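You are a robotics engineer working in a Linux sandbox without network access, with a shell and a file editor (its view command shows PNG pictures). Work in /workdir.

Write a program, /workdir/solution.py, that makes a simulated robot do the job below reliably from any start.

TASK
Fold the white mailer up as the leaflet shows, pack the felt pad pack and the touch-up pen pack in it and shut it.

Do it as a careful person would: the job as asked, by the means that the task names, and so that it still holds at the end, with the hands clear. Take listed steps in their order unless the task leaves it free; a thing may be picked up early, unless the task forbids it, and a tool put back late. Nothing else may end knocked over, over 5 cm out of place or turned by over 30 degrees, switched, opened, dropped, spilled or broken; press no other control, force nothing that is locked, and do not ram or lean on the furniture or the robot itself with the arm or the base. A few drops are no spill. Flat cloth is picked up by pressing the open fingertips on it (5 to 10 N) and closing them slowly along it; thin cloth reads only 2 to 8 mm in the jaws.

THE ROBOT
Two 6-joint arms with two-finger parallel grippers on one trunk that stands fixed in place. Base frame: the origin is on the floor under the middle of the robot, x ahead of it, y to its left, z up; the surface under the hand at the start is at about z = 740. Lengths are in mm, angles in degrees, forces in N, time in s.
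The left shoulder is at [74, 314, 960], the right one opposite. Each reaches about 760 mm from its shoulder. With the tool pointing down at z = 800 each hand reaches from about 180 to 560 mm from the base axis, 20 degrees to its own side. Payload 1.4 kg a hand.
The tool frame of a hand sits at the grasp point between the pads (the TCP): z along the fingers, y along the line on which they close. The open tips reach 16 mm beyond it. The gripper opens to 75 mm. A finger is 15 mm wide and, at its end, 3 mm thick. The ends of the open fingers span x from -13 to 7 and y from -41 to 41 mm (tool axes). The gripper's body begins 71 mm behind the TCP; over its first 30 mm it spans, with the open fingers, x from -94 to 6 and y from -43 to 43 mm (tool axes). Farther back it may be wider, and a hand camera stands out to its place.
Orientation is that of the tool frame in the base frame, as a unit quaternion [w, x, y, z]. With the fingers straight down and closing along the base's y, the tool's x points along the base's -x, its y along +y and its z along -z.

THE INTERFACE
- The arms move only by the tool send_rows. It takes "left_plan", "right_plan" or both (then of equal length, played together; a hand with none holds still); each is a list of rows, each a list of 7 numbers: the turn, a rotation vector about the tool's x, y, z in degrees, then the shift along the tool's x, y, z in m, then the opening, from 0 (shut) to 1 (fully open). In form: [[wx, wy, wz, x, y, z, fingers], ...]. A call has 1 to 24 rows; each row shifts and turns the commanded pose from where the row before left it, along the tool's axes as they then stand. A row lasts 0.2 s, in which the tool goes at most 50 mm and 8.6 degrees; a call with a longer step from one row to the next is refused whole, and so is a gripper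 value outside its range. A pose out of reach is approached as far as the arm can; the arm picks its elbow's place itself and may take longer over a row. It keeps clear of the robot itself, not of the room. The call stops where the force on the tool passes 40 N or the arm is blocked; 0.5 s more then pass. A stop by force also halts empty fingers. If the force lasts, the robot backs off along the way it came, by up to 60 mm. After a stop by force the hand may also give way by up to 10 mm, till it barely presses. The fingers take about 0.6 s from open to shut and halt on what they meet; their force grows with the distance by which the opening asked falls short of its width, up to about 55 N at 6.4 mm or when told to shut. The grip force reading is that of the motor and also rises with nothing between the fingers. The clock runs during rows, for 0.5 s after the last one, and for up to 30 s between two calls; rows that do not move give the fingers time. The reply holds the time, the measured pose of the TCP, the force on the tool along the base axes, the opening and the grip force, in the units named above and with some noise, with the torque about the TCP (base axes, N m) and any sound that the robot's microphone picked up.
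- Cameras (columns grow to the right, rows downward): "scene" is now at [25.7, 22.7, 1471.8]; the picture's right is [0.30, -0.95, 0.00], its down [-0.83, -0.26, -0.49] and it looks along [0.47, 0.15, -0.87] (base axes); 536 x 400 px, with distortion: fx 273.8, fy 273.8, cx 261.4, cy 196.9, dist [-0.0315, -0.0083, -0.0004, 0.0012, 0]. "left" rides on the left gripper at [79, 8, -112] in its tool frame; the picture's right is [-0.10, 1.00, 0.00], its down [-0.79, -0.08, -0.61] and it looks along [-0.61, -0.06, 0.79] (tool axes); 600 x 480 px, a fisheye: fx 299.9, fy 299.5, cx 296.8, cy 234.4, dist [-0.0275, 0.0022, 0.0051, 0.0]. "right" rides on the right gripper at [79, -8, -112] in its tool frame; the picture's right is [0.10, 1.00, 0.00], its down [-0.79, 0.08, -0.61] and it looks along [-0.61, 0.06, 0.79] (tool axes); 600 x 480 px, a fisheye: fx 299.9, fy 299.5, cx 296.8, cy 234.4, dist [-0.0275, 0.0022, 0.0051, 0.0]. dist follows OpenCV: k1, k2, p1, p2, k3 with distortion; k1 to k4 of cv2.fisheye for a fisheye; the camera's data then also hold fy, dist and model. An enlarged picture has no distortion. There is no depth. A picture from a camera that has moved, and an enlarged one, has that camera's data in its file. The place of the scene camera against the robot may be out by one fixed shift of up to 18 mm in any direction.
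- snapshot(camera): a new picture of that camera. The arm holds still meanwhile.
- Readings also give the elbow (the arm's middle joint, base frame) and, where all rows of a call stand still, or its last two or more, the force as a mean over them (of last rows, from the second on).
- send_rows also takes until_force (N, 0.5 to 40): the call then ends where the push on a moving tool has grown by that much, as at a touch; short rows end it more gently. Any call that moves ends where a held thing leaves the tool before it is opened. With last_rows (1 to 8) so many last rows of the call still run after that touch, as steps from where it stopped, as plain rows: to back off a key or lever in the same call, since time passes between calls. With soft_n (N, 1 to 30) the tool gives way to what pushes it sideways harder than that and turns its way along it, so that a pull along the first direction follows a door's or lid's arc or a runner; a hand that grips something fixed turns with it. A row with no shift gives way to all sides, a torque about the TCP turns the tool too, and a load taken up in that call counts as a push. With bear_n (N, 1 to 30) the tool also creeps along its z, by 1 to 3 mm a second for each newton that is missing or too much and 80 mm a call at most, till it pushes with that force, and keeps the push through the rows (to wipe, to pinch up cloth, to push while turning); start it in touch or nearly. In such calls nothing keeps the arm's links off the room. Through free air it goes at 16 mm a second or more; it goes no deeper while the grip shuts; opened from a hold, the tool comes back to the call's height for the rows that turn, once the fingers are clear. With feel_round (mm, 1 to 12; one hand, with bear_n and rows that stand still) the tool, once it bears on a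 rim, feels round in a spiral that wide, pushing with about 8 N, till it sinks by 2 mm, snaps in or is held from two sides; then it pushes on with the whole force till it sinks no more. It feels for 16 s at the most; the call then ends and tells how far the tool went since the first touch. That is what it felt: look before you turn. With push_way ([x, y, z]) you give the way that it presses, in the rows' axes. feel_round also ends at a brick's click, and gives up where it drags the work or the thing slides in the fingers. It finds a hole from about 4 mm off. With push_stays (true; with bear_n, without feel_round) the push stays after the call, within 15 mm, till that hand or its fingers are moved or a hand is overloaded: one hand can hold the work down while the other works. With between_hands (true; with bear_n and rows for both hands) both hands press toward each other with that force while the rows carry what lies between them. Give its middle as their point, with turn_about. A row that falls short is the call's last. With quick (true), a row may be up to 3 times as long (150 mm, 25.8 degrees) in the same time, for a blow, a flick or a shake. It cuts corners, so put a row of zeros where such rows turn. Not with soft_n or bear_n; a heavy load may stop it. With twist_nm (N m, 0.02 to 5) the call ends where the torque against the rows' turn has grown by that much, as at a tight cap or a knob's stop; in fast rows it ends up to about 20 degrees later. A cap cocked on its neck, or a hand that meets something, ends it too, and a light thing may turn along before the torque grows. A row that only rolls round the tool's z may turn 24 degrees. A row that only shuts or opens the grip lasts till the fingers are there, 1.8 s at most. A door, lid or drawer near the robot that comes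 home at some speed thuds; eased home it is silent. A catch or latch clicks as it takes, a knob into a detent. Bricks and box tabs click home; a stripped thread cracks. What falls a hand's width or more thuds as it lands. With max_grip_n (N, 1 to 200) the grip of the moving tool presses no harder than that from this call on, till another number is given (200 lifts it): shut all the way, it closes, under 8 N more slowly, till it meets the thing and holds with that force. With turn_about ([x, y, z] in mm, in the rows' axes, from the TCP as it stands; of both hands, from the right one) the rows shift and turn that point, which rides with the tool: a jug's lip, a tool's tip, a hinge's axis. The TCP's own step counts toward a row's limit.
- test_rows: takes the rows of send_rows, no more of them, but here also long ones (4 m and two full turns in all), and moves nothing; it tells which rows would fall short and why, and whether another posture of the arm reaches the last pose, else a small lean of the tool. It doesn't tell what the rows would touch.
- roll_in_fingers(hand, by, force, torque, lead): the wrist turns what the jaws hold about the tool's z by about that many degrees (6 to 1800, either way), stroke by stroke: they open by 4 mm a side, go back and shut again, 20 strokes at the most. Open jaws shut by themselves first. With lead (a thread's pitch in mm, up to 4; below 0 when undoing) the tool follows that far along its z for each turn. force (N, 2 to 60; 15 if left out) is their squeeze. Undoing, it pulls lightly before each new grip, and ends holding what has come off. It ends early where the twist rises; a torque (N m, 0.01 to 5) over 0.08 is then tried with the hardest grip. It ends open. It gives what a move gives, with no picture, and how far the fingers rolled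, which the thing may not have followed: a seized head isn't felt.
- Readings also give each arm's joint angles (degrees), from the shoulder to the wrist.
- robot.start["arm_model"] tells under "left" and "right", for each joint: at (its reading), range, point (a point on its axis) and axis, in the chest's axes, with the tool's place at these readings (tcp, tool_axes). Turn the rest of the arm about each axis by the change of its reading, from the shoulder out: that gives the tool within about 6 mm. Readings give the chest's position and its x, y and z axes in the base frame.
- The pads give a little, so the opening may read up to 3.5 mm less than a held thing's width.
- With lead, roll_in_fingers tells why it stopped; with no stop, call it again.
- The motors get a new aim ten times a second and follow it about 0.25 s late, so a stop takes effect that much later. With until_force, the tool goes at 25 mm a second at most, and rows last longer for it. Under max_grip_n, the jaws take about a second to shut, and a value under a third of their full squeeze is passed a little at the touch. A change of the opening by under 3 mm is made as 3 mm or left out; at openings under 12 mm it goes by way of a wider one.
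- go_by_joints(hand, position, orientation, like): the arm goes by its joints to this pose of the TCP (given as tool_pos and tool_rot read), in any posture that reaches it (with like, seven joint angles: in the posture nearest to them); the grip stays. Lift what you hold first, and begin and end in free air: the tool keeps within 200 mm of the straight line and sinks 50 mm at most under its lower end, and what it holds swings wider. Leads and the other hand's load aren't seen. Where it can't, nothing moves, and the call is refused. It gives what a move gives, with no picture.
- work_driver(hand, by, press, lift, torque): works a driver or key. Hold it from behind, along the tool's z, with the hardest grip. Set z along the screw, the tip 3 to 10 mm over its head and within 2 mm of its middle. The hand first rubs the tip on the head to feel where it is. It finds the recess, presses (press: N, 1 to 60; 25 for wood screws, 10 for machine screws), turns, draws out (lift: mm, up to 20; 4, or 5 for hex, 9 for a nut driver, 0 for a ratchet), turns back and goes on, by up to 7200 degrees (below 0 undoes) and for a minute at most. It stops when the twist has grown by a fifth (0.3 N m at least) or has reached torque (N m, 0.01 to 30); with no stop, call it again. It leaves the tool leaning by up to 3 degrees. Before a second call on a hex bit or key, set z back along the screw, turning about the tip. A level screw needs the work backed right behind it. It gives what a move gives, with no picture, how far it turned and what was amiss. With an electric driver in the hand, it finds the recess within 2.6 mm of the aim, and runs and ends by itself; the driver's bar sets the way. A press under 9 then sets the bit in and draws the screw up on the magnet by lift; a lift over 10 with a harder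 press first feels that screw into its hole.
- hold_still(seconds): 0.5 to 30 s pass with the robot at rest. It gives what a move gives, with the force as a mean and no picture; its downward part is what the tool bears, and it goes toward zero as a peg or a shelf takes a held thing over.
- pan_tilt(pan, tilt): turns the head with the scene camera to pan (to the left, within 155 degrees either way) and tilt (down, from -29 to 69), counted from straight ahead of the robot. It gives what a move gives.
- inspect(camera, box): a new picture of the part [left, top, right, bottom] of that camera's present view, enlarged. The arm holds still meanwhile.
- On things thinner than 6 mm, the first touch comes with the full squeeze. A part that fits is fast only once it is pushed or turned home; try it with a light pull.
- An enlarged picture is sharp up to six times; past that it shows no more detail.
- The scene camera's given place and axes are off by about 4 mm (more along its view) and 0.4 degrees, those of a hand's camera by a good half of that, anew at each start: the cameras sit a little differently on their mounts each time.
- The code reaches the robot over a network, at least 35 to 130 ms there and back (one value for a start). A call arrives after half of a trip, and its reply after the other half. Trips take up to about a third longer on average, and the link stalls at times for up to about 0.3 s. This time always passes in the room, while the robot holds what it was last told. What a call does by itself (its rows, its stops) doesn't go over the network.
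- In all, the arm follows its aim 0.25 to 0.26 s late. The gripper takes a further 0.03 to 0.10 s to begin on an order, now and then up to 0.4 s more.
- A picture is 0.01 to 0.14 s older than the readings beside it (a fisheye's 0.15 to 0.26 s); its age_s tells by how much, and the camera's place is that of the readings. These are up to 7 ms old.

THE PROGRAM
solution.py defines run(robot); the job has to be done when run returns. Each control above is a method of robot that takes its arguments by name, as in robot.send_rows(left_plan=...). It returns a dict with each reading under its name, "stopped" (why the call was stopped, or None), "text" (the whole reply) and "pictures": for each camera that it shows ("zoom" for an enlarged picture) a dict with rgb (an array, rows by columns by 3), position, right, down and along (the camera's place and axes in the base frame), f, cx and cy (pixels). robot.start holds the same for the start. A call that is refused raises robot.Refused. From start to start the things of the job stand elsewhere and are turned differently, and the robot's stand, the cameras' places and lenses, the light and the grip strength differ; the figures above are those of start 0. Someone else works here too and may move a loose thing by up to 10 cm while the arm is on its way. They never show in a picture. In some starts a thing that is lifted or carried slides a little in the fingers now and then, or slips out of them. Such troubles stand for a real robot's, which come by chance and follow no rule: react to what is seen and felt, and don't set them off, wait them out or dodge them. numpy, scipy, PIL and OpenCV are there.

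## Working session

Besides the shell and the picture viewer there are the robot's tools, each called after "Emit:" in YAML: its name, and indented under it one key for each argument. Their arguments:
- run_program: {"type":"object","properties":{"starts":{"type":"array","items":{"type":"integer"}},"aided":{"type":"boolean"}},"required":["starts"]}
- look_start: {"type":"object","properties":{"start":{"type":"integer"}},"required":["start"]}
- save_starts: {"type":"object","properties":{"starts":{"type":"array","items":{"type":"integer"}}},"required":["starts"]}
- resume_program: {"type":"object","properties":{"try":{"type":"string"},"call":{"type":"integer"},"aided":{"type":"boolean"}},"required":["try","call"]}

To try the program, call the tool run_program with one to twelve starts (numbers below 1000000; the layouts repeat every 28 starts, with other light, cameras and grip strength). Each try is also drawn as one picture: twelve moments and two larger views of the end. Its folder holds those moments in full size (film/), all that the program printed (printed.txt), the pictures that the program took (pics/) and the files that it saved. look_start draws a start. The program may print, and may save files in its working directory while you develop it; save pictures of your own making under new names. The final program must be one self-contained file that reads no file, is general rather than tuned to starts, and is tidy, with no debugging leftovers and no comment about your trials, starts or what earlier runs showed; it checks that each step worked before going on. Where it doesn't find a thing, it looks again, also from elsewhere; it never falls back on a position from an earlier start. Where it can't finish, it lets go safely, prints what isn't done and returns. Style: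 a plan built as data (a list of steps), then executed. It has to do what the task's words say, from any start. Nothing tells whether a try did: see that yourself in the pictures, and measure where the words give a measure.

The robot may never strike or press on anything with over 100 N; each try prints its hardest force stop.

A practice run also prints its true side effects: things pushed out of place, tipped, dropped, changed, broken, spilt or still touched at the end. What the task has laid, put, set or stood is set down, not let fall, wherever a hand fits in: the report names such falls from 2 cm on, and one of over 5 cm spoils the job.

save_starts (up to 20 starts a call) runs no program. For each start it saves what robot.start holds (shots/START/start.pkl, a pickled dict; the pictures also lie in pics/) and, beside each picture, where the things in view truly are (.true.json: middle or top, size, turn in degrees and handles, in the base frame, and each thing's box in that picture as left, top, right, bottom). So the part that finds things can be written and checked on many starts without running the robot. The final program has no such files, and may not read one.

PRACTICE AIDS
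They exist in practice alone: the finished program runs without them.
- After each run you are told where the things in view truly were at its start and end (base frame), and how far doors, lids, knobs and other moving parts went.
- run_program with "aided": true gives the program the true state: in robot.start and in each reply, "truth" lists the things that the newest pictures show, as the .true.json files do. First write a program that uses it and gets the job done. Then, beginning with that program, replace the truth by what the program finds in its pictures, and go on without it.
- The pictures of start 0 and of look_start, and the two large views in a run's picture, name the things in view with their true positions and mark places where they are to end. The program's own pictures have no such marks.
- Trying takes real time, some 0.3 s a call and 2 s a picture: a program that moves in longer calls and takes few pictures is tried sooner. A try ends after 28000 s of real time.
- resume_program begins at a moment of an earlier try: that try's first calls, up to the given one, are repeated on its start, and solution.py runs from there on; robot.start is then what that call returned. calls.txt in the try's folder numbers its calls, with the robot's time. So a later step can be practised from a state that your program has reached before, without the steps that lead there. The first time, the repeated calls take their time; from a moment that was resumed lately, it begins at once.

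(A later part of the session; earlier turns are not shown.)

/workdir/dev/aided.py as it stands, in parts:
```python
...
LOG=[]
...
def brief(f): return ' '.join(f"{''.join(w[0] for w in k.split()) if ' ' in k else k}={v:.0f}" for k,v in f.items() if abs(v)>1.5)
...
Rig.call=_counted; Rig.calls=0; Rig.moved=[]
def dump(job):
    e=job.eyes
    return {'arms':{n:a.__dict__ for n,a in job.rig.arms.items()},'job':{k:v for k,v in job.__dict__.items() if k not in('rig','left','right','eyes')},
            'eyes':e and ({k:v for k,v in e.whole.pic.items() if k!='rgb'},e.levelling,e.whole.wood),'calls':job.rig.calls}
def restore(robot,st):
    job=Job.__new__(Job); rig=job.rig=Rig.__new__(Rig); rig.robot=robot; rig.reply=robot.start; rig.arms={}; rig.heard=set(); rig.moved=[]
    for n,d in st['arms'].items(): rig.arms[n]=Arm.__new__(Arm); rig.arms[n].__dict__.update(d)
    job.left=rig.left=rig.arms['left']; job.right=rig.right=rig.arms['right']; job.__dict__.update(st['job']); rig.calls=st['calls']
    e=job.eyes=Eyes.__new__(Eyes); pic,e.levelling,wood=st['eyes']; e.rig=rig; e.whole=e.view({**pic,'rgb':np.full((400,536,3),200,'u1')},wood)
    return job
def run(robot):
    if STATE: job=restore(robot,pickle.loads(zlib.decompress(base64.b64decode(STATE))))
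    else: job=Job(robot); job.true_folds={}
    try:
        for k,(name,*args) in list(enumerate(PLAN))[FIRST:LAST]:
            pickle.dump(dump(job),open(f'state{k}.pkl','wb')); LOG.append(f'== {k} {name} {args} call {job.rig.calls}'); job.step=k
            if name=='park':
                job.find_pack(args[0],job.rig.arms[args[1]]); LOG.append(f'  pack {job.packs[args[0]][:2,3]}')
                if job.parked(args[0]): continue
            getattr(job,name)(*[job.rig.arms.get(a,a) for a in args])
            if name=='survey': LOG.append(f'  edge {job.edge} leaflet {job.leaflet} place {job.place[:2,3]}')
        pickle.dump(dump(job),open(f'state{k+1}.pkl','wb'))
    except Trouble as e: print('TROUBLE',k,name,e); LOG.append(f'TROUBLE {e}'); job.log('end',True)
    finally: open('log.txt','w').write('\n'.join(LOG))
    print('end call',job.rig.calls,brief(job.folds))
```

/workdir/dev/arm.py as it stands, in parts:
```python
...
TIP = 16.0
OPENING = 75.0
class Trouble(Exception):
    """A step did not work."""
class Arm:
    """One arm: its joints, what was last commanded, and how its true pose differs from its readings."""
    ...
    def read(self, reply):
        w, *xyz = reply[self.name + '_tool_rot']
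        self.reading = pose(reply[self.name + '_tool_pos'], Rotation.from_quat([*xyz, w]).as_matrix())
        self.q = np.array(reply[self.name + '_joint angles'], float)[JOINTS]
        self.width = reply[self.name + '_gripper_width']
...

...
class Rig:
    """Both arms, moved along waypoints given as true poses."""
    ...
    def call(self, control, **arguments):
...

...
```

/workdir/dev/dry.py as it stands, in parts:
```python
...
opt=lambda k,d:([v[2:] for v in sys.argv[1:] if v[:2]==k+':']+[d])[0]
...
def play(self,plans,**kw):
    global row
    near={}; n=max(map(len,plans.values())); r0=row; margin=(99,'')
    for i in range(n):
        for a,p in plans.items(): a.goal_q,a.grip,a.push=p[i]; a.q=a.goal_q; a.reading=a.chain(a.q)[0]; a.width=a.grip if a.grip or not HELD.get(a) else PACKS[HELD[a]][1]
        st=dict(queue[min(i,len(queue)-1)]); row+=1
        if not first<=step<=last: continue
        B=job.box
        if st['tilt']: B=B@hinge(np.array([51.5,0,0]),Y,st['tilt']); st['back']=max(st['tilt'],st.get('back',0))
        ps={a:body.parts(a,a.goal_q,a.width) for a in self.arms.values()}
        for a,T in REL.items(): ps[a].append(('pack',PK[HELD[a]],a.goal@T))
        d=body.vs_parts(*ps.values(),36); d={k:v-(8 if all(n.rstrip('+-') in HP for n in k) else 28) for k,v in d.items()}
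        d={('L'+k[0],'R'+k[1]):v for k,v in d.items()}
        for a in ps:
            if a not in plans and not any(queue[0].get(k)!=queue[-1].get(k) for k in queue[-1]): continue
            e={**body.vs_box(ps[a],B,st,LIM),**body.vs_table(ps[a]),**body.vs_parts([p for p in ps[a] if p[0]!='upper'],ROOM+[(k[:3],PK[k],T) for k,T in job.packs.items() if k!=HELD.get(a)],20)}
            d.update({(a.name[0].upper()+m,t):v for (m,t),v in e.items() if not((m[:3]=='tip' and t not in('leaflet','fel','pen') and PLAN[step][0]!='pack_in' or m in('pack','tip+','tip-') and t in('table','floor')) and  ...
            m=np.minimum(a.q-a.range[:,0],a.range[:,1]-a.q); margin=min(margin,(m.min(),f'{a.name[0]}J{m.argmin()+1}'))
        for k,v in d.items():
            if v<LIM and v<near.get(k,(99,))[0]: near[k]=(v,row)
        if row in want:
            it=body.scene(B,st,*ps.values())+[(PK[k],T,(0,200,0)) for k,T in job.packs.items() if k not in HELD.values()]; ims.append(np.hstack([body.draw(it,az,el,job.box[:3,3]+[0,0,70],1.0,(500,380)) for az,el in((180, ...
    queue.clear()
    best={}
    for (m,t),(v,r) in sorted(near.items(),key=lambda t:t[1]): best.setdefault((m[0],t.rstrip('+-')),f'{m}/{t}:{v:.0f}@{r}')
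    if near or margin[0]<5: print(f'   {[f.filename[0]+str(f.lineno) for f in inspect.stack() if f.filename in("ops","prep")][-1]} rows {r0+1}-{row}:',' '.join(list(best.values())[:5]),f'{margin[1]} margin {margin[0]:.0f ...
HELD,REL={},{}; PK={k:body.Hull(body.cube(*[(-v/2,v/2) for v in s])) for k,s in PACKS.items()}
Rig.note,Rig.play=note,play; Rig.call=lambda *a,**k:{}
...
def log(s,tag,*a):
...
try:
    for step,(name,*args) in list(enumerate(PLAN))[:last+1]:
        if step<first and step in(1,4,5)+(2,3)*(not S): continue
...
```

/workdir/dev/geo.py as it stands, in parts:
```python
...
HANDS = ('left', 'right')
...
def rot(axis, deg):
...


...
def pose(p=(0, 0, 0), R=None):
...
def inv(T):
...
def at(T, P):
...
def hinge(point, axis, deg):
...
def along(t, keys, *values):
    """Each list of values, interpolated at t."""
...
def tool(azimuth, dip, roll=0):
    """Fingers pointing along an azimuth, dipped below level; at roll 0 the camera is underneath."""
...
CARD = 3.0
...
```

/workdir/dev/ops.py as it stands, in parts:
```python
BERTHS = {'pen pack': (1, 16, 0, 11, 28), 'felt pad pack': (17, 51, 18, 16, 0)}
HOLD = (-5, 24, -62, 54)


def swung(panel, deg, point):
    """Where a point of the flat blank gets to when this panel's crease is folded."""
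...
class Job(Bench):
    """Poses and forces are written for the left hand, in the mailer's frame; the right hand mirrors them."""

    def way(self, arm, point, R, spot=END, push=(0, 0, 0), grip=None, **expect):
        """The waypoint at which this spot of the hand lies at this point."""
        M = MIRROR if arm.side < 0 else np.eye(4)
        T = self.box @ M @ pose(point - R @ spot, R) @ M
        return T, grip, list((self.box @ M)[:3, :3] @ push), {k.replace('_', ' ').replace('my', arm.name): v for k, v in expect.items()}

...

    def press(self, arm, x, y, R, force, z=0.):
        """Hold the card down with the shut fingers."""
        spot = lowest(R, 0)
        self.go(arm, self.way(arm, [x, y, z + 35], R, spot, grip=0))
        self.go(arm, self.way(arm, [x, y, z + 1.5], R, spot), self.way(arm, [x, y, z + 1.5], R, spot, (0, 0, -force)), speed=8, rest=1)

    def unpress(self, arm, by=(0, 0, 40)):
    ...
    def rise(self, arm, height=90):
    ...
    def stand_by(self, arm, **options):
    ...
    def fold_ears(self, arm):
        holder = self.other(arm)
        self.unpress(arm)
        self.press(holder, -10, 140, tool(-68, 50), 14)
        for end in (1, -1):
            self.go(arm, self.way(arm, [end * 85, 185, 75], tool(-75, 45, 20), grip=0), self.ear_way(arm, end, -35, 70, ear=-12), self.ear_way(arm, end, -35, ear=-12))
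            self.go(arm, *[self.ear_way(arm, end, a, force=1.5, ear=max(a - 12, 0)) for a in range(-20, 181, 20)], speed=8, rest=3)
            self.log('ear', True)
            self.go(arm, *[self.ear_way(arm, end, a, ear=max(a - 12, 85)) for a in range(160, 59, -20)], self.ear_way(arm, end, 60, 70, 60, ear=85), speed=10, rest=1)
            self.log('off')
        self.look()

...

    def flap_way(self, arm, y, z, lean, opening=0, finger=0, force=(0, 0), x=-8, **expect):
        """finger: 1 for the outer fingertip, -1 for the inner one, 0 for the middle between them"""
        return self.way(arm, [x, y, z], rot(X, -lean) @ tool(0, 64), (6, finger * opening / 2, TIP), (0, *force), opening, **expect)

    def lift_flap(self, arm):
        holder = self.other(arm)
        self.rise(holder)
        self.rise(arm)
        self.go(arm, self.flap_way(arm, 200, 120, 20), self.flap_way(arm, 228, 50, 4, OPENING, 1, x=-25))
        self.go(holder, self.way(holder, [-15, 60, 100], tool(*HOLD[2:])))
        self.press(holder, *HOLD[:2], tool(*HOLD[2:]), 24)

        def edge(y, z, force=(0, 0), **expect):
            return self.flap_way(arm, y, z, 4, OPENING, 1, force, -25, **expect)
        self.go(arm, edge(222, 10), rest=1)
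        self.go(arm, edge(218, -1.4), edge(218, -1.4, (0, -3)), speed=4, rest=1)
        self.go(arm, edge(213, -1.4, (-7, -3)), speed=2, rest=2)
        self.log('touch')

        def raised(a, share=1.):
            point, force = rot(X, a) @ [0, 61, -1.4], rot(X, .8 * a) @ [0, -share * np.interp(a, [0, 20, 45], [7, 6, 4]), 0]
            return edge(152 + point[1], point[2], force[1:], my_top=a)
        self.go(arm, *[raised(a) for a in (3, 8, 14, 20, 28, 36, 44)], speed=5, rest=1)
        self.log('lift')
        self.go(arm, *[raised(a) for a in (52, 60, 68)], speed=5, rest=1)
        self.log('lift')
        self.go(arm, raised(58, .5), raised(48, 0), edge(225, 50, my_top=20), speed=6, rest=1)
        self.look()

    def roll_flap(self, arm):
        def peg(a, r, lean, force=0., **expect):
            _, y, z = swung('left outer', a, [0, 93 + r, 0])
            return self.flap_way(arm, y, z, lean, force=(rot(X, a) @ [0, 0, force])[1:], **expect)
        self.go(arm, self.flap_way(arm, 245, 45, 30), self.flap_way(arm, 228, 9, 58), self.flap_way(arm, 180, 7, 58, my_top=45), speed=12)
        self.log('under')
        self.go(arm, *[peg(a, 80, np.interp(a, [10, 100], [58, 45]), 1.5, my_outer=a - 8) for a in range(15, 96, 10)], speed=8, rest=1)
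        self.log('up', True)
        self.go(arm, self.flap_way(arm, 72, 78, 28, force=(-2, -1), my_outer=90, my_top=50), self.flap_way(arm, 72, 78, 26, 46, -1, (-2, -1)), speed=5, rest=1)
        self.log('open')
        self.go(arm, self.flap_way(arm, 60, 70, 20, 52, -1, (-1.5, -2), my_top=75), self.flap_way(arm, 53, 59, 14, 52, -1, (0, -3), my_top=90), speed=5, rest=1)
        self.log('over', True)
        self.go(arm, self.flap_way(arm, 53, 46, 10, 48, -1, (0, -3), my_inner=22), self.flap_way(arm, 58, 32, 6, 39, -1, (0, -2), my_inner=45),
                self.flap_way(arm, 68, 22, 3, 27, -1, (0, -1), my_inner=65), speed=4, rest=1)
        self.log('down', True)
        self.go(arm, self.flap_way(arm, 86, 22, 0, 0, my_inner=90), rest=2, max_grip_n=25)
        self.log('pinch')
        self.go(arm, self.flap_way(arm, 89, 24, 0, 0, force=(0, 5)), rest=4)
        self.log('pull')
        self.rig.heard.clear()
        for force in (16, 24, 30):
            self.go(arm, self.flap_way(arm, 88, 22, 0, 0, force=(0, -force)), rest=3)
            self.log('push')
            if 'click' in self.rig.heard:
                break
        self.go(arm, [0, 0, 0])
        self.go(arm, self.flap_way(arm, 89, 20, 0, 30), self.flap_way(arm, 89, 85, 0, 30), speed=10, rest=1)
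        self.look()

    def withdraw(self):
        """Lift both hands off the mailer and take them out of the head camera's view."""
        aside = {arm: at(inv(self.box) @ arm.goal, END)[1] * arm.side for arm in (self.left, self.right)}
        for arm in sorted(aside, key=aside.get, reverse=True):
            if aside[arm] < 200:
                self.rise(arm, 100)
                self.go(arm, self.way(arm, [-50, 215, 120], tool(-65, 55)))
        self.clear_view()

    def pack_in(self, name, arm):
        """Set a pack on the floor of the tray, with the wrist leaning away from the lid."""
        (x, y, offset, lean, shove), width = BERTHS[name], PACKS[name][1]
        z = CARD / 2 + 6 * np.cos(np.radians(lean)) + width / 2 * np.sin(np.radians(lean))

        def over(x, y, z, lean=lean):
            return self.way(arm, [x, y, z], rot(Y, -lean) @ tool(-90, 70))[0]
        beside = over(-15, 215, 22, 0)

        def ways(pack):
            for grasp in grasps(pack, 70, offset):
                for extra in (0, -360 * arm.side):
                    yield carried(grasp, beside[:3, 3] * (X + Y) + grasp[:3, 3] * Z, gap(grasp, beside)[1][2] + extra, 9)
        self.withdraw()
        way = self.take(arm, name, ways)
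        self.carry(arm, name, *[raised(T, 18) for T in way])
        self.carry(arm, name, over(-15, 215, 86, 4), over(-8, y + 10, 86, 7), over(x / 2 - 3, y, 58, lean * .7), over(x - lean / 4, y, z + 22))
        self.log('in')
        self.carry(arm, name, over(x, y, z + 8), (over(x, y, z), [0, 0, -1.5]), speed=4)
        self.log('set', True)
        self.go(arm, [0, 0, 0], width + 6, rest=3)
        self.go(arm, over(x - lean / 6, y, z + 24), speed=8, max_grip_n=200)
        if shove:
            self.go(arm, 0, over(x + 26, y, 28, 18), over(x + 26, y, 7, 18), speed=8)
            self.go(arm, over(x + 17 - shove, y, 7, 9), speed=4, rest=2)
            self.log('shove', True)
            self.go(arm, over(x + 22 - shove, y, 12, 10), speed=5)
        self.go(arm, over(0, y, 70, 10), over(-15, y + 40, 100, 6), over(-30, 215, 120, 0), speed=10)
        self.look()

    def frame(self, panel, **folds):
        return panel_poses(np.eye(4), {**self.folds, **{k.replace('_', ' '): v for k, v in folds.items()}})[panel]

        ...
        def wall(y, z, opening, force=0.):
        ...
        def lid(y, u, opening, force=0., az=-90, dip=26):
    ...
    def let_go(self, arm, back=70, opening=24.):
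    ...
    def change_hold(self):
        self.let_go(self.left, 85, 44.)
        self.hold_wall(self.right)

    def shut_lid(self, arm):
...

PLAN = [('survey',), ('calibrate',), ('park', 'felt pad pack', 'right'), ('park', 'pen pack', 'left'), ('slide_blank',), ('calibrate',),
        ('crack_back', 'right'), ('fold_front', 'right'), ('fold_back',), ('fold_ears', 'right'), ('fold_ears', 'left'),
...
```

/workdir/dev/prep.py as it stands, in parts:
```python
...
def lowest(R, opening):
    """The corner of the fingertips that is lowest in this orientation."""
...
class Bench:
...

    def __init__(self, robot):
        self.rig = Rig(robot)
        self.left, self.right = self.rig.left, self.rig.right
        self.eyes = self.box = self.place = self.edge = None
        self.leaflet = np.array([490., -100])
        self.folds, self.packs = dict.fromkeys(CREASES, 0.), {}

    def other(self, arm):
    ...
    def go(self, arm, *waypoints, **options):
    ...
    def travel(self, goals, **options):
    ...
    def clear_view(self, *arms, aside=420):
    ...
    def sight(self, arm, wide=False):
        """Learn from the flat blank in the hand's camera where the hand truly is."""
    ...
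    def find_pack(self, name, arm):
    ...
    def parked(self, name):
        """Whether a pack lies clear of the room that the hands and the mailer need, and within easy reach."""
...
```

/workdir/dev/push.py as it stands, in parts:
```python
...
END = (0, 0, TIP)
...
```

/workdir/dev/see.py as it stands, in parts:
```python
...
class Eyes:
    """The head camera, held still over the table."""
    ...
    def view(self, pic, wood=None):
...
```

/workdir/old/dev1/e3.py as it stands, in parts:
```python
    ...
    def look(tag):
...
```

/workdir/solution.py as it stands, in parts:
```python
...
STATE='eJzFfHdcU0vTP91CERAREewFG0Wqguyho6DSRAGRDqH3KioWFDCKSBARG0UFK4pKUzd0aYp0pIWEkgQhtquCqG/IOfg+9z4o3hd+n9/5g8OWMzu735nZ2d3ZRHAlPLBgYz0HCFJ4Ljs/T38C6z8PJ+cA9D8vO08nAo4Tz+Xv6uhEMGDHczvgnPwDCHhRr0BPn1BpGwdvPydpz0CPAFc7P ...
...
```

```bash
cd /workdir/dev; cp ops.py ../old/ops_ctx9.py; python - <<'EOF'
s=open('ops.py').read()
a=s.index("    def press(self"); b=s.index("    def flap_way(")
new='''    def stand_by(self, arm):
        return self.way(arm, [-60, 230, 130], tool(-60, 55))

    def leave(self, arm, opening=None, rise=12):
        """Let go, draw the hand back along its fingers and take it to the side of the mailer."""
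        self.go(arm, [0, 0, 0], opening, speed=14)
        T = raised(arm.goal, rise)
        _, y, z = at(inv(self.box) @ T, END)
        back = np.clip(min((105 - z) / -T[2, 2], 240 - y * arm.side), 0, 130)
        self.go(arm, T, T @ pose([0, 0, -back]), speed=14)
        self.go(arm, self.stand_by(arm), speed=25)
        self.holds[arm] = None

    def hold(self, arm, name):
        """Hold the card down with the shut fingers, and see where it then lies."""
        if self.holds[arm] == name:
            return
        for each in self.holds:
            if self.holds[each]:
                self.leave(each)
        x, y, angles, force = HOLDS[name]
        R = tool(*angles)
        T, _, push, _ = self.way(arm, [x, y, CARD / 2], R, lowest(R, 0), (0, 0, -force))
        self.holds[arm] = name
        self.go(arm, (raised(T, 20) @ pose([0, 0, -100]), 0), raised(T, 20))
        self.log('above')
        self.go(arm, T, push, speed=8, rest=1)
        self.log('held')
        self.look()

    def tilt_floor(self, arm):
        """Push the front edge toward the back crease till it rises: the floor stays a little tilted."""
        lean = rot(Y, -4) @ tool(-90, 62)
        spot = lowest(lean, OPENING)

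        def edge(a, radius, force, **expect):
            tilt = hinge(BACK_CREASE, Y, a)
            return self.way(arm, at(tilt, [51.5 - radius, 45, -1.4]), lean, spot, tilt[:3, :3] @ [force, 0, min(1, a / 10)],
                            tilt=expect.get('tilt', a))
        self.go(arm, self.way(arm, [-120, 45, 70], lean, spot, grip=OPENING), self.way(arm, [-119, 45, 9], lean, spot), rest=2)
        self.sight(arm)
        self.hold(self.other(arm), 'back wall')
        self.go(arm, self.way(arm, [-113, 45, -1.4], lean, spot), [0, 0, -7], speed=4, rest=1)
        self.go(arm, self.way(arm, [-109, 45, -1.4], lean, spot, (12, 0, -7)), speed=1, rest=1)
        self.go(arm, *[edge(a, 160.5, 8.5) for a in (0, 2, 5, 10, 16, 22, 27)], speed=7)
        self.log('V', True)
        self.go(arm, *[edge(a, 160.5, 6) for a in (20, 12)], edge(9, 172, 0, tilt=5), speed=7)
        self.log('off', True)

    def front_way(self, arm, a, r=46, force=0., lean=None, opening=40, **expect):
        lean = np.interp(a, [60, 105], [25, 5]) if lean is None else lean
        return self.way(arm, swung('front', a, [-51.5 - r, 55, -1.5]), rot(Y, -lean) @ tool(-90, 62),
                        (6, -opening / 2, TIP), rot(Y, a) @ [0, 0, force], opening, **expect)

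    def raise_front(self, arm):
        """Tilt the floor about the back crease, pinch the front wall and keep it up while the floor goes down."""
        def ramp(a, radius, opening=56, z=0, **expect):
            return self.way(arm, at(hinge(BACK_CREASE, Y, a), [51.5 - radius, 55, z - 1.5]), rot(Y, -30) @ tool(-90, 62),
                            (6, -opening / 2, TIP), grip=opening, **expect)

        def pinch(a, tilt=0., force=0., **expect):
            crease = at(hinge(BACK_CREASE, Y, tilt), [-51.5, 55, 0])
            return self.way(arm, crease + rot(Y, a) @ [-36, 0, 0], rot(Y, a - 90) @ tool(-90, 62), (6, 0, TIP),
                            (0, 0, -force), 0, tilt=tilt, front=a - tilt, **expect)
        self.travel({each: self.stand_by(each)[0] for each in self.holds})
        if self.folds['back'] < 8:
            self.tilt_floor(arm)
        else:
            self.hold(self.other(arm), 'back wall')
            self.go(arm, ramp(7, 190, z=90))
        self.go(arm, ramp(7, 176), ramp(2, 170), ramp(2.2, 154, tilt=6), speed=6)
        self.log('in')
        self.go(arm, *[ramp(a, *along(a, [5, 30, 58], [151, 148, 139], [56, 44, 16]), tilt=a + (60 - a) / 10)
                       for a in (*range(5, 54, 8), 58)], speed=8, rest=2)
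        self.go(arm, pinch(59, 59), speed=4, rest=4)
        self.log('pinch', True)
        self.leave(self.other(arm))
        self.go(arm, *[pinch(60, tilt, 2, back=25) for tilt in range(50, -1, -10)], speed=9, rest=1)
        self.go(arm, *[pinch(a, 0, 3) for a in (70, 80, 90, 100, 106)], speed=6, rest=1)
        self.log('up', True)
        self.go(arm, self.front_way(arm, 100, 40, lean=-10, opening=20), *[self.front_way(arm, a, front=max(a, 56)) for a in range(90, 39, -10)], speed=8)
        self.leave(arm)

    def fold_front(self, arm):
        """Card springs back, so the wall is laid almost onto the floor and kept there a while."""
        self.hold(self.other(arm), 'rear of floor')
        start = self.folds['front'] - 14
        self.go(arm, self.front_way(arm, start + 15, 125), self.front_way(arm, start, 80), self.front_way(arm, start))
        self.go(arm, *[self.front_way(arm, a, force=np.interp(a, [start, 100, 136, 152], [0, 3, 3.5, 7]), front=max(a, start + 14))
                       for a in np.linspace(start, 152, 12)], speed=6, rest=3)
        self.log('front', True)
        self.rig.call('hold_still', seconds=30)
        self.log('front')
        self.go(arm, *[self.front_way(arm, a, front=max(a, 85)) for a in range(140, 59, -10)], speed=8)
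        self.leave(arm)

    def back_way(self, a, y, force=0., r=122, **expect):
        az, dip, below = along(a, [10, 90, 165], [-65, -84, -75], [24, 24, 35], [9 + (122 - y) * .8, 8, 8])
        return self.way(self.left, swung('back', a, [51.5 + r, y, -below]), tool(az, dip, -90), END, rot(Y, -a) @ [0, 0, force], 0, **expect)

    def reach_behind(self, a, r=122):
        """Take the left hand round the wing, behind the lid."""
        self.go(self.left, self.way(self.left, [30, 200, 110], tool(-75, 45, -45), grip=0), self.back_way(a, 190, r=r))

    def raise_back(self):
        L, low = self.left, tool(-65, 26, -90)
        self.hold(self.right, 'floor')
        self.go(L, self.way(L, [40, 185, 110], tool(-75, 45, -30)), self.way(L, [130, 170, 70], low, grip=0),
                self.way(L, [160, 150, 14], low), self.way(L, [168, 98, 12], low))
        self.log('under')
        self.go(L, *[self.back_way(a, 98, force=1, back=a) for a in range(25, 86, 10)], speed=12, rest=1)
        self.log('back', True)
        self.go(L, *[self.back_way(a, 98, back=max(a, 38)) for a in range(70, 19, -10)], speed=14)
        self.log('down')
        self.leave(L, rise=0)

    def fold_back(self):
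        L = self.left
        self.hold(self.right, 'flap')
        start = self.folds['back'] - 12
        self.reach_behind(start)
        self.go(L, self.back_way(start, 68))
        self.log('under')
        self.go(L, *[self.back_way(a, 68, 1.5, np.interp(a, [100, 140], [122, 48]), back=np.clip(a, start + 12, 151))
                     for a in np.linspace(start, 158, 14)], speed=11, rest=2)
        self.log('back', True)
        self.go(L, self.back_way(158, 68, 6, 48), rest=2)
        self.rig.call('hold_still', seconds=30)
        self.log('back')
        self.go(L, *[self.back_way(a, 68, 0, np.interp(a, [100, 140], [100, 55]), back=max(a, 82)) for a in range(140, 69, -10)],
                self.back_way(64, 68, r=100), speed=12)
        self.leave(L, rise=0)

    def fold_ear(self, arm, wall):
        """Lay an ear against the inside of its wall, from where it springs back to square."""
        name, end = f'{arm.name} {wall} ear', 1 if wall == 'back' else -1

        def ear(a, r=37., force=0., ear=None):
            point = swung(wall, self.folds[wall], swung(f'left {wall} ear', a, [end * 67.5, 89.5 + r, -7]))
            point[2] = 16
            R = tool(*along(a, *EAR_TURNS[wall]))
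            return self.way(arm, point, R, END, rot(Z, end * a) @ [-end * force, 0, 0], 0, **{name: max(a - 4, start + 20) if ear is None else ear})
        self.hold(self.other(arm), 'tray')
        start = self.folds[name] - 20
        self.go(arm, (ear(start, 70)[0] @ pose([0, 0, -80]), 0))
        self.go(arm, ear(start, 70), ear(start), speed=10, rest=1)
        self.log('at')
        self.go(arm, *[ear(a, force=1.5 + self.tries) for a in np.linspace(start, 180, 11)], speed=8, rest=3)
        self.log('ear', True)
        self.rig.call('hold_still', seconds=1 + 10 * self.tries)
        self.go(arm, *[ear(a, ear=max(a - 4, 92)) for a in range(160, 59, -20)], speed=10)
        self.log('off')
        self.leave(arm)

    def square_front(self):
        L = self.left

        def front(a, r=44, **expect):
            return self.way(L, swung('front', a, [-51.5 - r, 60, -4.5]), rot(Y, -25) @ tool(-90, 62), (6, 0, TIP), grip=0, **expect)
        self.hold(self.right, 'tray')
        start = self.folds['front'] - 18
        self.go(L, self.way(L, [-95, 110, 85], rot(Y, -25) @ tool(-90, 62), grip=0), front(start))
        self.go(L, front(80), front(97 + 8 * self.tries, front=92), speed=5, rest=2)
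        self.log('front')
        self.go(L, front(80, front=86), front(66), speed=4, rest=1)
        self.leave(L)

    def square_back(self):
        L = self.left
        self.hold(self.right, 'tray')
        start = self.folds['back'] - 18
        self.reach_behind(start, 100)
        self.go(L, self.back_way(start, 68, r=100))
        self.go(L, self.back_way(80, 68, r=100), self.back_way(100 + 5 * self.tries, 68, r=100, back=92, lid=8), speed=7, rest=2)
        self.log('back')
        self.go(L, self.back_way(80, 68, r=100, back=86, lid=0), self.back_way(66, 68, r=100), speed=6)
        self.leave(L, rise=0)

'''
s=s[:a]+new+s[b:]
s=s.replace("HOLD = (-5, 24, -62, 54)\n","""BACK_CREASE = np.array([51.5, 0, 0])
# Where shut fingers hold the card down: x, y, their azimuth, dip and roll, and their force.
HOLDS = {'back wall': (95, -10, (-88, 46, 0), 24), 'rear of floor': (22, 52, (-88, 46, 0), 24),
         'floor': (-5, 48, (-82, 48, 0), 18), 'flap': (-5, 142, (-80, 38, -55), 22), 'tray': (-5, 24, (-62, 54, 0), 24)}
# At these angles of an ear: the azimuth, dip and roll that keep the hand off the wing and the walls.
EAR_TURNS = {'front': ([-30, 30, 90, 150, 176], [-60, -70, -80, -100, -108], [48, 48, 48, 42, 40], [0] * 5),
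             'back': ([-35, 60, 90, 120, 176], [-42, -70, -70, -70, -52], [32, 32, 32, 28, 24], [-92] * 5)}
""")
s=s.replace('''    def way(self, arm, point''','''    def __init__(self, robot):
        super().__init__(robot)
        self.holds, self.tries = {self.left: None, self.right: None}, 0

    def way(self, arm, point''',1)
s=s.replace('''        holder = self.other(arm)
        self.rise(holder)
        self.rise(arm)
        self.go(arm, self.flap_way(arm, 200, 120, 20), self.flap_way(arm, 228, 50, 4, OPENING, 1, x=-25))
        self.go(holder, self.way(holder, [-15, 60, 100], tool(*HOLD[2:])))
        self.press(holder, *HOLD[:2], tool(*HOLD[2:]), 24)
''','''        self.hold(self.other(arm), 'tray')
        self.go(arm, self.flap_way(arm, 215, 120, 20), self.flap_way(arm, 228, 50, 4, OPENING, 1, x=-25))
''')
s=s.replace("edge(225, 50, my_top=20), speed=6, rest=1)\n        self.look()","edge(225, 50, my_top=20), speed=6, rest=1)")
s=s.replace("self.flap_way(arm, 89, 85, 0, 30), speed=10, rest=1)\n        self.look()","self.flap_way(arm, 89, 85, 0, 30), speed=10, rest=1)\n        self.leave(arm)")
a=s.index("    def withdraw(self"); b=s.index("    def pack_in(")
s=s[:a]+'''    def withdraw(self):
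        """Take both hands off the mailer and out of the head camera's view."""
        for arm in self.holds:
            if self.holds[arm]:
                self.leave(arm)
        self.clear_view()

'''+s[b:]
s=s.replace("over(-30, 215, 120, 0), speed=10)\n        self.look()","over(-30, 215, 120, 0), speed=10)")
s=s.replace("        self.rise(arm)\n        self.go(arm, wall(90","        self.holds[arm] = 'front wall'\n        self.go(arm, wall(90")
s=s.replace("        self.rise(arm)\n        self.go(arm, self.way(arm, [-10, 175, 125]","        self.holds[arm] = 'lid'\n        self.go(arm, self.way(arm, [-10, 175, 125]")
s=s.replace("""speed=10)
        self.look()
        if self.folds['tuck'] < 68:
            raise Trouble('tuck')
""","speed=10)\n")
s=s.replace("""        self.unpress(arm)
        self.rise(self.other(arm), 120)
        self.look()
""","""        self.leave(arm)
        self.leave(self.other(arm))
""")
s=s.replace("        self.let_go(self.left, 85, 44.)\n","        self.let_go(self.left, 85, 44.)\n        self.holds[self.left] = None\n")
a=s.index("PLAN = [")
s=s[:a]+'''def bent(name, least):
    return lambda job: job.folds[name] >= least


def lifted(side):
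    return lambda job: at(job.frame(side + ' inner'), [0, 213 if side == 'left' else -213, 0])[2] > 14


def locked(side):
    return lambda job: all(abs(job.folds[f'{side} {part}'] - 90) < 12 for part in ('outer', 'top', 'inner'))


PLAN = [('survey', (), None), ('calibrate', (), None), ('park', ('felt pad pack', 'right'), None), ('park', ('pen pack', 'left'), None),
        ('slide_blank', (), None), ('calibrate', (), None),
        ('raise_front', ('right',), bent('front', 30)), ('fold_front', ('right',), bent('front', 78)),
        ('raise_back', (), bent('back', 29)), ('fold_back', (), bent('back', 78)),
        *[('fold_ear', (side, wall), bent(f'{side} {wall} ear', 86)) for side in HANDS for wall in ('front', 'back')],
        ('square_front', (), bent('front', 83)), ('square_back', (), bent('back', 84)),
        *[step for side in ('right', 'left') for step in (('lift_flap', (side,), lifted(side)), ('roll_flap', (side,), locked(side)))],
        ('pack_in', ('pen pack', 'left'), None), ('pack_in', ('felt pad pack', 'right'), None),
        ('fold_tuck', ('right',), bent('tuck', 68)), ('fold_wing', ('right',), bent('right wing', 83)), ('change_hold', (), None),
        ('fold_wing', ('left',), bent('left wing', 83)), ('shut_lid', ('left',), bent('lid', 85))]
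'''
open('ops.py','w').write(s)

s=open('aided.py').read()
a=s.index("def dump(job)")
s=s[:a]+'''def dump(job):
    e=job.eyes
    return {'arms':{n:a.__dict__ for n,a in job.rig.arms.items()},'job':{k:v for k,v in job.__dict__.items() if k not in('rig','left','right','eyes','holds')},
            'holds':{a.name:v for a,v in job.holds.items()},'eyes':e and ({k:v for k,v in e.whole.pic.items() if k!='rgb'},e.levelling,e.whole.wood),'calls':job.rig.calls}
def restore(robot,st):
    job=Job.__new__(Job); rig=job.rig=Rig.__new__(Rig); rig.robot=robot; rig.reply=robot.start; rig.arms={}; rig.heard=set(); rig.moved=[]
    for n,d in st['arms'].items(): rig.arms[n]=Arm.__new__(Arm); rig.arms[n].__dict__.update(d)
    job.left=rig.left=rig.arms['left']; job.right=rig.right=rig.arms['right']; job.__dict__.update(st['job']); rig.calls=st['calls']
    job.holds={a:st.get('holds',{}).get(n) for n,a in rig.arms.items()}
    e=job.eyes=Eyes.__new__(Eyes); pic,e.levelling,wood=st['eyes']; e.rig=rig; e.whole=e.view({**pic,'rgb':np.full((400,536,3),200,'u1')},wood)
    return job
def run(robot):
    if STATE: job=restore(robot,pickle.loads(zlib.decompress(base64.b64decode(STATE))))
    else: job=Job(robot); job.true_folds={}
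    try:
        for k,(name,args,done) in list(enumerate(PLAN))[FIRST:LAST]:
            pickle.dump(dump(job),open(f'state{k}.pkl','wb')); job.step=k
            if name=='park':
                job.find_pack(args[0],job.rig.arms[args[1]]); LOG.append(f'  pack {job.packs[args[0]][:2,3]}')
                if job.parked(args[0]): continue
            for job.tries in range(TRIES+1):
                if done(job) if done else job.tries: break
                if job.tries==TRIES: raise Trouble('not done')
                LOG.append(f'== {k} {name} {args} call {job.rig.calls} try {job.tries}')
                if job.tries: print('again',k,name,args)
                getattr(job,name)(*[job.rig.arms.get(a,a) for a in args])
                if k>5: job.look()
            if name=='survey': LOG.append(f'  edge {job.edge} leaflet {job.leaflet} place {job.place[:2,3]}')
        pickle.dump(dump(job),open(f'state{k+1}.pkl','wb'))
    except Trouble as e: print('TROUBLE',k,name,e); LOG.append(f'TROUBLE {e}'); job.log('end',True)
    finally: open('log.txt','w').write('\\n'.join(LOG))
    print('end call',job.rig.calls,brief(job.folds))
TRIES=2
'''
open('aided.py','w').write(s)

s=open('dry.py').read()
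s=s.replace("for step,(name,*args) in list(enumerate(PLAN))[:last+1]:","for step,(name,args,_) in list(enumerate(PLAN))[:last+1]:")
s=s.replace("        pass\n","        job.look()\n")
s=s.replace("if a not in plans and not any(queue[0].get(k)!=queue[-1].get(k) for k in queue[-1]): continue","if a not in plans and not BOTH: continue")
s=s.replace("HELD,REL={},{};","BOTH=opt('b',0); HELD,REL={},{};")
open('dry.py','w').write(s)
EOF
grep -n "rise(\|unpress\|self.press" ops.py; python dry.py 6 19 l:7 2>&1 | cut -c1-150
```

```text
6 raise_front ('right',) row 20
   o116 rows 123-145: Rfinger+/front:6@143 
   o118 rows 146-151: Rfinger+/front:6@146 
   o121 rows 177-189: Rfinger+/front:6@179 
   o122 rows 190-199: Rfinger+/front:6@192 
7 fold_front ('right',) row 229
8 raise_back () row 324
   o150 rows 359-366: Rbody/right front ear:7@361 
   o151 rows 367-391: Lfinger-/left wing:-3@391 
   o154 rows 392-406: Lfinger-/left wing:-6@393 
   o156 rows 407-419: Ltip-/left wing:-5@412 
9 fold_back () row 447
   o162 rows 448-452: Rbody/right front ear:7@448 
   o165 rows 506-513: Lbody/left wing:-3@513 
   o167 rows 514-550: Lfinger-/left wing:-10@519 Ltip+/back:-3@548 Lfinger+/left back ear:6@548 
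   o170 rows 551-553: Ltip+/back:-3@551 Lfinger+/left wing:4@551 Lfinger+/left back ear:6@551 
   o173 rows 554-571: Lfinger+/left wing:-6@565 
10 fold_ear ('left', 'front') row 594
   o186 rows 632-640: Rcarriage+/front:5@634 
   o191 rows 658-681: Ltip+/left front ear:-3@662 Lfinger-/front:-0@678 Lm5/left wing:2@678 
   o194 rows 682-693: Lfinger-/left front ear:2@682 Lfinger-/front:4@682 
11 fold_ear ('left', 'back') row 707
   o189 rows 726-738: Ltip-/left back ear:-6@737 
   o191 rows 739-762: Ltip-/left back ear:-6@739 Lfinger-/back:5@759 Lbody/left inner:6@759 Lbody/left top:7@759 Lbody/left outer:7@759 
   o194 rows 763-774: Lbody/left inner:7@763 
12 fold_ear ('right', 'front') row 801
   o186 rows 802-807: Rcarriage+/front:5@802 
   o186 rows 838-846: Lcarriage-/front:5@840 
   o191 rows 864-887: Rtip-/right front ear:-3@868 Rfinger+/front:-0@884 
   o194 rows 888-899: Rfinger+/right front ear:2@888 Rfinger+/front:4@888 
13 fold_ear ('right', 'back') row 913
   o189 rows 932-944: Rtip+/right back ear:-6@943 
   o191 rows 945-968: Rtip+/right back ear:-6@945 Rfinger+/back:5@965 Rbody/right inner:6@965 Rbody/right top:7@965 Rbody/right outer:7@965 
   o194 rows 969-980: Rbody/right inner:7@969 
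14 square_front () row 1007
   o203 rows 1008-1013: Lcarriage-/front:5@1008 
   o203 rows 1044-1052: Rcarriage+/front:5@1046 
15 square_back () row 1094
   o217 rows 1118-1131: Lfinger+/left wing:-11@1129 Ltip+/lid:-5@1129 
   o219 rows 1132-1144: Lfinger+/left wing:-10@1132 Ltip-/lid:-5@1132 
16 lift_flap ('right',) row 1165
   o227 rows 1166-1171: Rcarriage+/front:5@1166 
   o227 rows 1202-1210: Lcarriage-/front:4@1204 Lm5/tuck:6@1204 
17 roll_flap ('right',) row 1272
   o252 rows 1289-1308: Rfinger+/right inner:5@1291 
   o256 rows 1319-1325: Rfinger+/tuck:6@1324 
   o258 rows 1326-1335: Lm5/Rm5:1@1334 Rfinger-/right outer:2@1334 Rfinger-/right top:2@1334 Rfinger+/lid:5@1332 Rfinger-/right wing:5@1332 
   o261 rows 1336-1339: Rtip-/right outer:-6@1337 Rtip-/right top:-6@1337 Lm5/Rm5:-6@1337 Rtip-/right front ear:-4@1337 Rfinger-/right inner:-2@1337 
   o263 rows 1340-1344: Rtip-/right outer:-5@1340 Rtip-/right top:-5@1340 Rtip+/right inner:-5@1340 Rtip+/right front ear:-3@1340 Lm5/Rm5:-2@1340 
   o267 rows 1345-1352: Rtip-/right outer:-7@1349 Rtip-/right top:-7@1349 Rtip+/right inner:-4@1345 Lm5/Rm5:-3@1349 Rfinger+/right front ear:1@1349 
   o267 rows 1353-1357: Rtip-/right outer:-7@1353 Rtip-/right top:-7@1353 Rfinger+/right inner:-3@1353 Lm5/Rm5:-3@1353 Rfinger+/right front ear:1@1353
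   o267 rows 1358-1362: Rtip-/right outer:-7@1358 Rtip-/right top:-7@1358 Rfinger+/right inner:-3@1358 Lm5/Rm5:-3@1358 Rfinger+/right front ear:1@1358
   o271 rows 1363-1368: Rtip-/right outer:-7@1363 Rtip-/right top:-7@1363 Rfinger+/right inner:-3@1363 Lm5/Rm5:-3@1363 Rfinger+/right front ear:1@1363
   o272 rows 1369-1378: Lm5/Rm5:-3@1369 Rfinger-/right outer:1@1369 Rfinger-/right top:1@1369 Rfinger+/right inner:4@1369 Rfinger+/right wing:5@1369 
18 lift_flap ('left',) row 1393
   o227 rows 1394-1399: Lcarriage-/front:4@1394 Lm5/tuck:6@1394 
   o227 rows 1430-1438: Rcarriage+/front:5@1432 
19 roll_flap ('left',) row 1500
   o252 rows 1517-1536: Lfinger-/left inner:5@1519 
   o256 rows 1547-1553: Lfinger-/tuck:6@1552 
   o258 rows 1554-1563: Lm5/Rm5:1@1562 Lfinger+/left outer:2@1562 Lfinger+/left top:2@1562 Lfinger+/left wing:5@1562 Lfinger-/lid:5@1561 
   o261 rows 1564-1567: Ltip+/left outer:-7@1565 Ltip+/left top:-6@1565 Lm5/Rm5:-5@1565 Ltip+/left front ear:-4@1565 Lfinger+/left inner:-2@1565 
   o263 rows 1568-1572: Ltip+/left outer:-5@1568 Ltip+/left top:-5@1568 Ltip-/left inner:-5@1568 Ltip-/left front ear:-3@1568 Lm5/Rm5:-1@1568 
   o267 rows 1573-1580: Ltip+/left outer:-7@1577 Ltip+/left top:-7@1577 Ltip-/left inner:-4@1573 Lm5/Rm5:-3@1577 Lfinger+/left front ear:1@1577 
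   o267 rows 1581-1585: Ltip+/left outer:-7@1581 Ltip+/left top:-7@1581 Lfinger-/left inner:-3@1581 Lm5/Rm5:-3@1581 Lfinger+/left front ear:1@1581 
   o267 rows 1586-1590: Ltip+/left outer:-7@1586 Ltip+/left top:-7@1586 Lfinger-/left inner:-3@1586 Lm5/Rm5:-3@1586 Lfinger+/left front ear:1@1586 
   o271 rows 1591-1596: Ltip+/left outer:-7@1591 Ltip+/left top:-7@1591 Lfinger-/left inner:-3@1591 Lm5/Rm5:-3@1591 Lfinger+/left front ear:1@1591 
   o272 rows 1597-1606: Lm5/Rm5:-2@1597 Lfinger+/left outer:1@1597 Lfinger+/left top:1@1597 Lfinger-/left inner:4@1597 Lfinger-/left wing:5@1597 
```

```bash
cd /workdir/dev; python - <<'EOF'
s=open('ops.py').read()
a=s.index("    def fold_front(self"); b=s.index("    def fold_ear(")
s=s[:a]+'''    def push_front(self, arm, hold, end):
        """Card springs back, so a wall is first laid almost onto the floor and kept there a while."""
        self.hold(self.other(arm), hold)
        start = self.folds['front'] - 14
        self.go(arm, self.front_way(arm, start + 15, 125), self.front_way(arm, start, 80), self.front_way(arm, start))
        self.go(arm, *[self.front_way(arm, a, force=np.interp(a, [start, 100, 136, 152], [0, 3, 3.5, 7]), front=max(a, start + 14))
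                       for a in np.linspace(start, end, 12)], speed=6, rest=3)
        self.log('front', True)
        self.rig.call('hold_still', seconds=30 if end > 140 else 1 + 10 * self.tries)
        self.log('front')
        self.go(arm, *[self.front_way(arm, a, front=max(a, 85)) for a in np.linspace(end, 60, 10)], speed=8)
        self.leave(arm)

    def push_back(self, hold, end):
        """The same for the back wall, with the left hand's fingers laid behind the lid."""
        def peg(a, force=0., y=None, **expect):
            y = y or np.interp(a, [45, 80], [98, 68])
            r = np.interp(a, [60, 100, 140], [122, 105, 48])
            az, dip, below = along(a, [10, 90, 165], [-65, -84, -75], [24, 24, 35], [9 + (122 - min(y, 98)) * .8, 8, 8])
            return self.way(L, swung('back', a, [51.5 + r, y, -below]), tool(az, dip, -90), END, rot(Y, -a) @ [0, 0, force], 0, **expect)
        L = self.left
        self.hold(self.right, hold)
        start = max(self.folds['back'] - 14, 18)
        self.go(L, self.way(L, [30, 200, 110], tool(-75, 45, -45), grip=0), raised(peg(start, y=185)[0], 40), peg(start, y=160))
        self.go(L, peg(start), speed=12)
        self.log('under')
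        self.go(L, *[peg(a, 1.5, back=np.clip(a, self.folds['back'], 151)) for a in np.linspace(start, end, 14)], speed=11, rest=2)
        self.log('back', True)
        if end > 140:
            self.go(L, peg(end, 6), rest=2)
        self.rig.call('hold_still', seconds=30 if end > 140 else 1 + 10 * self.tries)
        self.log('back')
        self.go(L, *[peg(a, back=max(a, 85 if end > 90 else 33)) for a in np.linspace(end, 62 if end > 90 else 18, 10)], speed=12)
        self.leave(L, rise=0)

'''+s[b:]
a=s.index("    def square_front(self"); b=s.index("    def flap_way(")
s=s[:a]+s[b:]
s=s.replace("('fold_front', ('right',), bent('front', 78))","('push_front', ('right', 'rear of floor', 152), bent('front', 78))")
s=s.replace("('raise_back', (), bent('back', 29)), ('fold_back', (), bent('back', 78))","('push_back', ('floor', 85), bent('back', 29)), ('push_back', ('flap', 158), bent('back', 78))")
s=s.replace("('square_front', (), bent('front', 83)), ('square_back', (), bent('back', 84))","('push_front', ('right', 'tray', 96), bent('front', 83)), ('push_back', ('tray', 100), bent('back', 84))")
open('ops.py','w').write(s)
EOF
(python dry.py 7 9 l:7;python dry.py 14 15 l:7) 2>&1 | cut -c1-150; python mk.py 68 6 20
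```

```text
7 push_front ('right', 'rear of floor', 152) row 229
8 push_back ('floor', 85) row 326
   o148 rows 361-368: Rbody/right front ear:7@363 
   o151 rows 389-394: Lfinger-/left wing:1@394 
   o153 rows 395-423: Lfinger-/left wing:-7@410 
   o159 rows 424-442: Lfinger-/left wing:-7@431 
9 push_back ('flap', 158) row 470
   o148 rows 471-475: Rbody/right front ear:7@471 
   o153 rows 538-571: Lfinger-/left wing:-7@548 Ltip+/back:-3@569 Lfinger+/left back ear:6@569 
   o156 rows 572-574: Ltip+/back:-3@572 Lfinger+/left wing:4@572 Lfinger+/left back ear:6@572 
   o159 rows 575-594: Lfinger+/left wing:-6@586 
14 push_front ('right', 'tray', 96) row 1027
   o131 rows 1028-1042: Lbody/Rcarriage-:3@1042 
   o132 rows 1043-1057: Lbody/Rfinger-:-9@1051 Lbody/Rcarriage-:-3@1052 Lbracket/Rbody:4@1054 
   o137 rows 1058-1067: Lbody/Rfinger-:-8@1060 Lbody/Rcarriage-:-2@1059 Lbracket/Rbody:4@1058 
15 push_back ('tray', 100) row 1081
   o148 rows 1082-1087: Lcarriage-/front:5@1082 
   o148 rows 1118-1126: Rcarriage+/front:5@1120 
   o153 rows 1153-1168: Lfinger+/left wing:-6@1160 
   o159 rows 1169-1178: Lfinger+/left wing:-6@1172 
068_start10 call 212
```

```bash
cd /workdir/dev; sed -i 's/np.interp(a, \[60, 105\], \[25, 5\])/np.interp(a, [95, 125], [25, 5])/' ops.py; (python dry.py 6 7 l:5;python dry.py 14 14 l:7) 2>&1 | cut -c1-150; python mk.py 68 6 20
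```

```text
6 raise_front ('right',) row 20
7 push_front ('right', 'rear of floor', 152) row 231
14 push_front ('right', 'tray', 96) row 1029
   o132 rows 1045-1059: Lbody/Rfinger-:-2@1056 Lbody/Rcarriage-:6@1053 
   o137 rows 1060-1069: Lbody/Rfinger-:-2@1060 Lbody/Rcarriage-:6@1062 
068_start10 call 212
```

```bash
cd /workdir/dev; sed -i "s/\[-51.5 - r, 55, -1.5\]/[-51.5 - r, 62, -1.5]/" ops.py; python mk.py 68 6 20
```

```text
068_start10 call 212
```

Emit:
resume_program:
  try: "068_start10"
  call: 212
  aided: true

```text
start 10: the program ran to its end; ended at 411 s after 65 calls; force stops 0; side effects: ck box right side is still touched; picture: runs/070_start10/film.png
truly, at the start (base frame, mm): white mailer middle [428.0, 120.0, 741.0], turned 158.0 degrees; felt pad pack middle [365.0, -318.0, 748.0], turned -48.0 degrees; white mailer inside top [426.0, 116.0, 743.0], turned 158.0 degrees; touch-up pen pack middle [378.0, 398.0, 748.0], turned 151.0 degrees; white mailer tuck flap middle [339.0, -97.0, 741.0], turned to -0.0 degrees (shut 90.0, open 0.0); white mailer lid middle [367.0, -27.0, 741.0], turned to -0.0 degrees (shut 90.0, open 0.0); white mailer right lid wing middle [272.0, 12.0, 741.0], turned to 0.0 degrees (shut 90.0, open 0.0); white mailer left lid wing middle [462.0, -67.0, 741.0], turned to 0.0 degrees (shut 90.0, open 0.0); white mailer right front ear middle [354.0, 236.0, 741.0], turned to -0.0 degrees (shut 90.0, open 0.0); white mailer back wall middle [397.0, 46.0, 741.0], turned to -0.0 degrees (shut 90.0, open 0.0); white mailer right outer wall middle [315.0, 167.0, 741.0], turned to -0.0 degrees (shut 90.0, open 0.0); white mailer right wall top middle [285.0, 179.0, 741.0], turned to -0.0 degrees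 (shut 90.0, open 0.0); white mailer right inner wall middle [256.0, 191.0, 741.0], turned to -0.0 degrees (shut 90.0, open 0.0); white mailer right back ear middle [294.0, 90.0, 741.0], turned to 0.0 degrees (shut 90.0, open 0.0); white mailer front wall middle [458.0, 194.0, 741.0], turned to 0.0 degrees (shut 90.0, open 0.0); white mailer left back ear middle [502.0, 4.0, 741.0], turned to 0.0 degrees (shut 90.0, open 0.0)
truly, at the end (base frame, mm): white mailer middle [488.0, 76.0, 742.0], turned -86.0 degrees; felt pad pack middle [365.0, -318.0, 748.0], turned -48.0 degrees; white mailer inside top [492.0, 76.0, 743.0], turned -86.0 degrees; touch-up pen pack middle [427.0, 481.0, 748.0], turned 151.0 degrees; white mailer right wall top middle [500.0, -79.0, 741.0], turned to 0.4 degrees (shut 90.0, open 0.0); white mailer right inner wall middle [502.0, -110.0, 742.0], turned to 0.1 degrees (shut 90.0, open 0.0); white mailer right outer wall middle [497.0, -46.0, 741.0], turned to -0.0 degrees (shut 90.0, open 0.0); white mailer right front ear middle [440.0, -40.0, 769.0], turned to -9.2 degrees (shut 90.0, open 0.0); white mailer left lid wing middle [612.0, 188.0, 814.0], turned to 14.1 degrees (shut 90.0, open 0.0); white mailer right back ear middle [569.0, -31.0, 759.0], turned to 0.1 degrees (shut 90.0, open 0.0); white mailer left back ear middle [553.0, 193.0, 759.0], turned to 0.1 degrees (shut 90.0, open 0.0); white mailer right lid wing middle [631.0, -17.0, 810.0], turned to 0.1 degrees (shut 90.0, open 0.0); white mailer front wall middle [435.0, 72.0, 770.0], turned to 85.4 degrees (shut 90.0, open 0.0); white mailer left inner wall middle [475.0, 262.0, 742.0], turned to -0.0 degrees (shut 90.0, open 0.0); white mailer left wall top middle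 [477.0, 230.0, 742.0], turned to -0.0 degrees (shut 90.0, open 0.0); white mailer back wall middle [562.0, 81.0, 760.0], turned to 38.8 degrees (shut 90.0, open 0.0)
truly, parts that move: white mailer tuck flap turns from 90 (shut) to 0 (open) degrees: -0 at the start, -0 to 0.9 on the way, 0.9 at the end; white mailer lid turns from 90 (shut) to 0 (open) degrees: -0 at the start, -0 to 6.8 on the way, 0.9 at the end; white mailer right lid wing turns from 90 (shut) to 0 (open) degrees: 0 at the start, 0 to 0.1 on the way, 0.1 at the end; white mailer left lid wing turns from 90 (shut) to 0 (open) degrees: 0 at the start, 0 to 20.1 on the way, 14.1 at the end; white mailer right front ear turns from 90 (shut) to 0 (open) degrees: -0 at the start, -21.3 to -0 on the way, -9.2 at the end; white mailer back wall turns from 90 (shut) to 0 (open) degrees: -0 at the start, -0 to 81.8 on the way, 38.8 at the end; white mailer right outer wall turns from 90 (shut) to 0 (open) degrees: -0 at the start, -0 to 1.1 on the way, -0 at the end; white mailer right wall top turns from 90 (shut) to 0 (open) degrees: -0 at the start, -0.5 to 0.4 on the way, 0.4 at the end
TROUBLE 9 push_back the left arm does not reach [633. 255. 777.] (joints [-12. 102.   3.  48.  26.  34.])
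end call 277 front=85 back=39 lfe=-9 lw=14 rfe=-9
```

```bash
cd /workdir; cut -c1-150 runs/070_start10/log.txt
```

```text
== 6 raise_front ('right',) call 212 try 0
  sight right True [-0.1 -1.2 -0.6] [-0.2  0.  -0. ]
  216 above: @453,79,742 y1 t0 | l[ 95 -14  27]w0
  217 held:  | l[89 -9 -4]w0
  look [442.3  84.2] 0.9 
  222 V: back=23 front=6 @458,79,762 t23 | r[-52 -43  74]w75
  224 off: back=5 @454,79,746 t5 | r[-81 -39  32]w75
  225 in:  | r[-80 -49  21]w56
  228 pinch: back=54 @475,80,784 t54 | r[-27 -50 118]w2
  234 up: back=24 front=103 @459,78,742 t0 | r[-36 -48  38]w2
  look [475.4  80.9] 5.5 front=50 back=24
== 7 push_front ('right', 'rear of floor', 152) call 239 try 0
  240 above: back=23 front=50 @486,76,742 y6 t1 | l[23 48 26]w0
  241 held: @486,76,741 t0 | l[17 52 -2]w0
  look [475.5  80.9] 5.6 front=50 back=23
  246 front: front=142 lfe=-14 rfe=-14 | r[  7 -54  31]w40
  247 front: front=144 lfe=-21 rfe=-21 @487,76,741 | r[  8 -54  30]w40
  look [475.8  80.9] 5.6 front=86 back=23 lfe=-9 rfe=-9
== 8 push_back ('floor', 85) call 252 try 0
  256 above: front=86 lfe=-9 rfe=-9 @488,77,755 t15 | r[ -6 -43  26]w0
  257 held: front=85 @486,77,741 t0 | r[-10 -46  -1]w0
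  look [475.   81.2] 5.5 front=85 back=23 lfe=-9 rfe=-9
  260 under:  | l[176  98  10]w0
  263 back: back=82 lw=14 lid=7 @488,76,741 y4 | l[ 75  70 107]w0
  264 back:  | l[ 75  70 107]w0
  look [477.3  80.5] 3.9 front=85 back=39 lfe=-9 lw=14 rfe=-9
== 9 push_back ('flap', 158) call 269 try 0
  273 above: back=39 | r[  -2 -141   25]w0
  274 held: @488,76,742 | r[  -4 -143   -2]w0
  look [477.3  80.5] 3.9 front=85 back=39 lfe=-9 lw=14 rfe=-9
TROUBLE the left arm does not reach [633. 255. 777.] (joints [-12. 102.   3.  48.  26.  34.])
  277 end:  | l[171 159  29]w0
```

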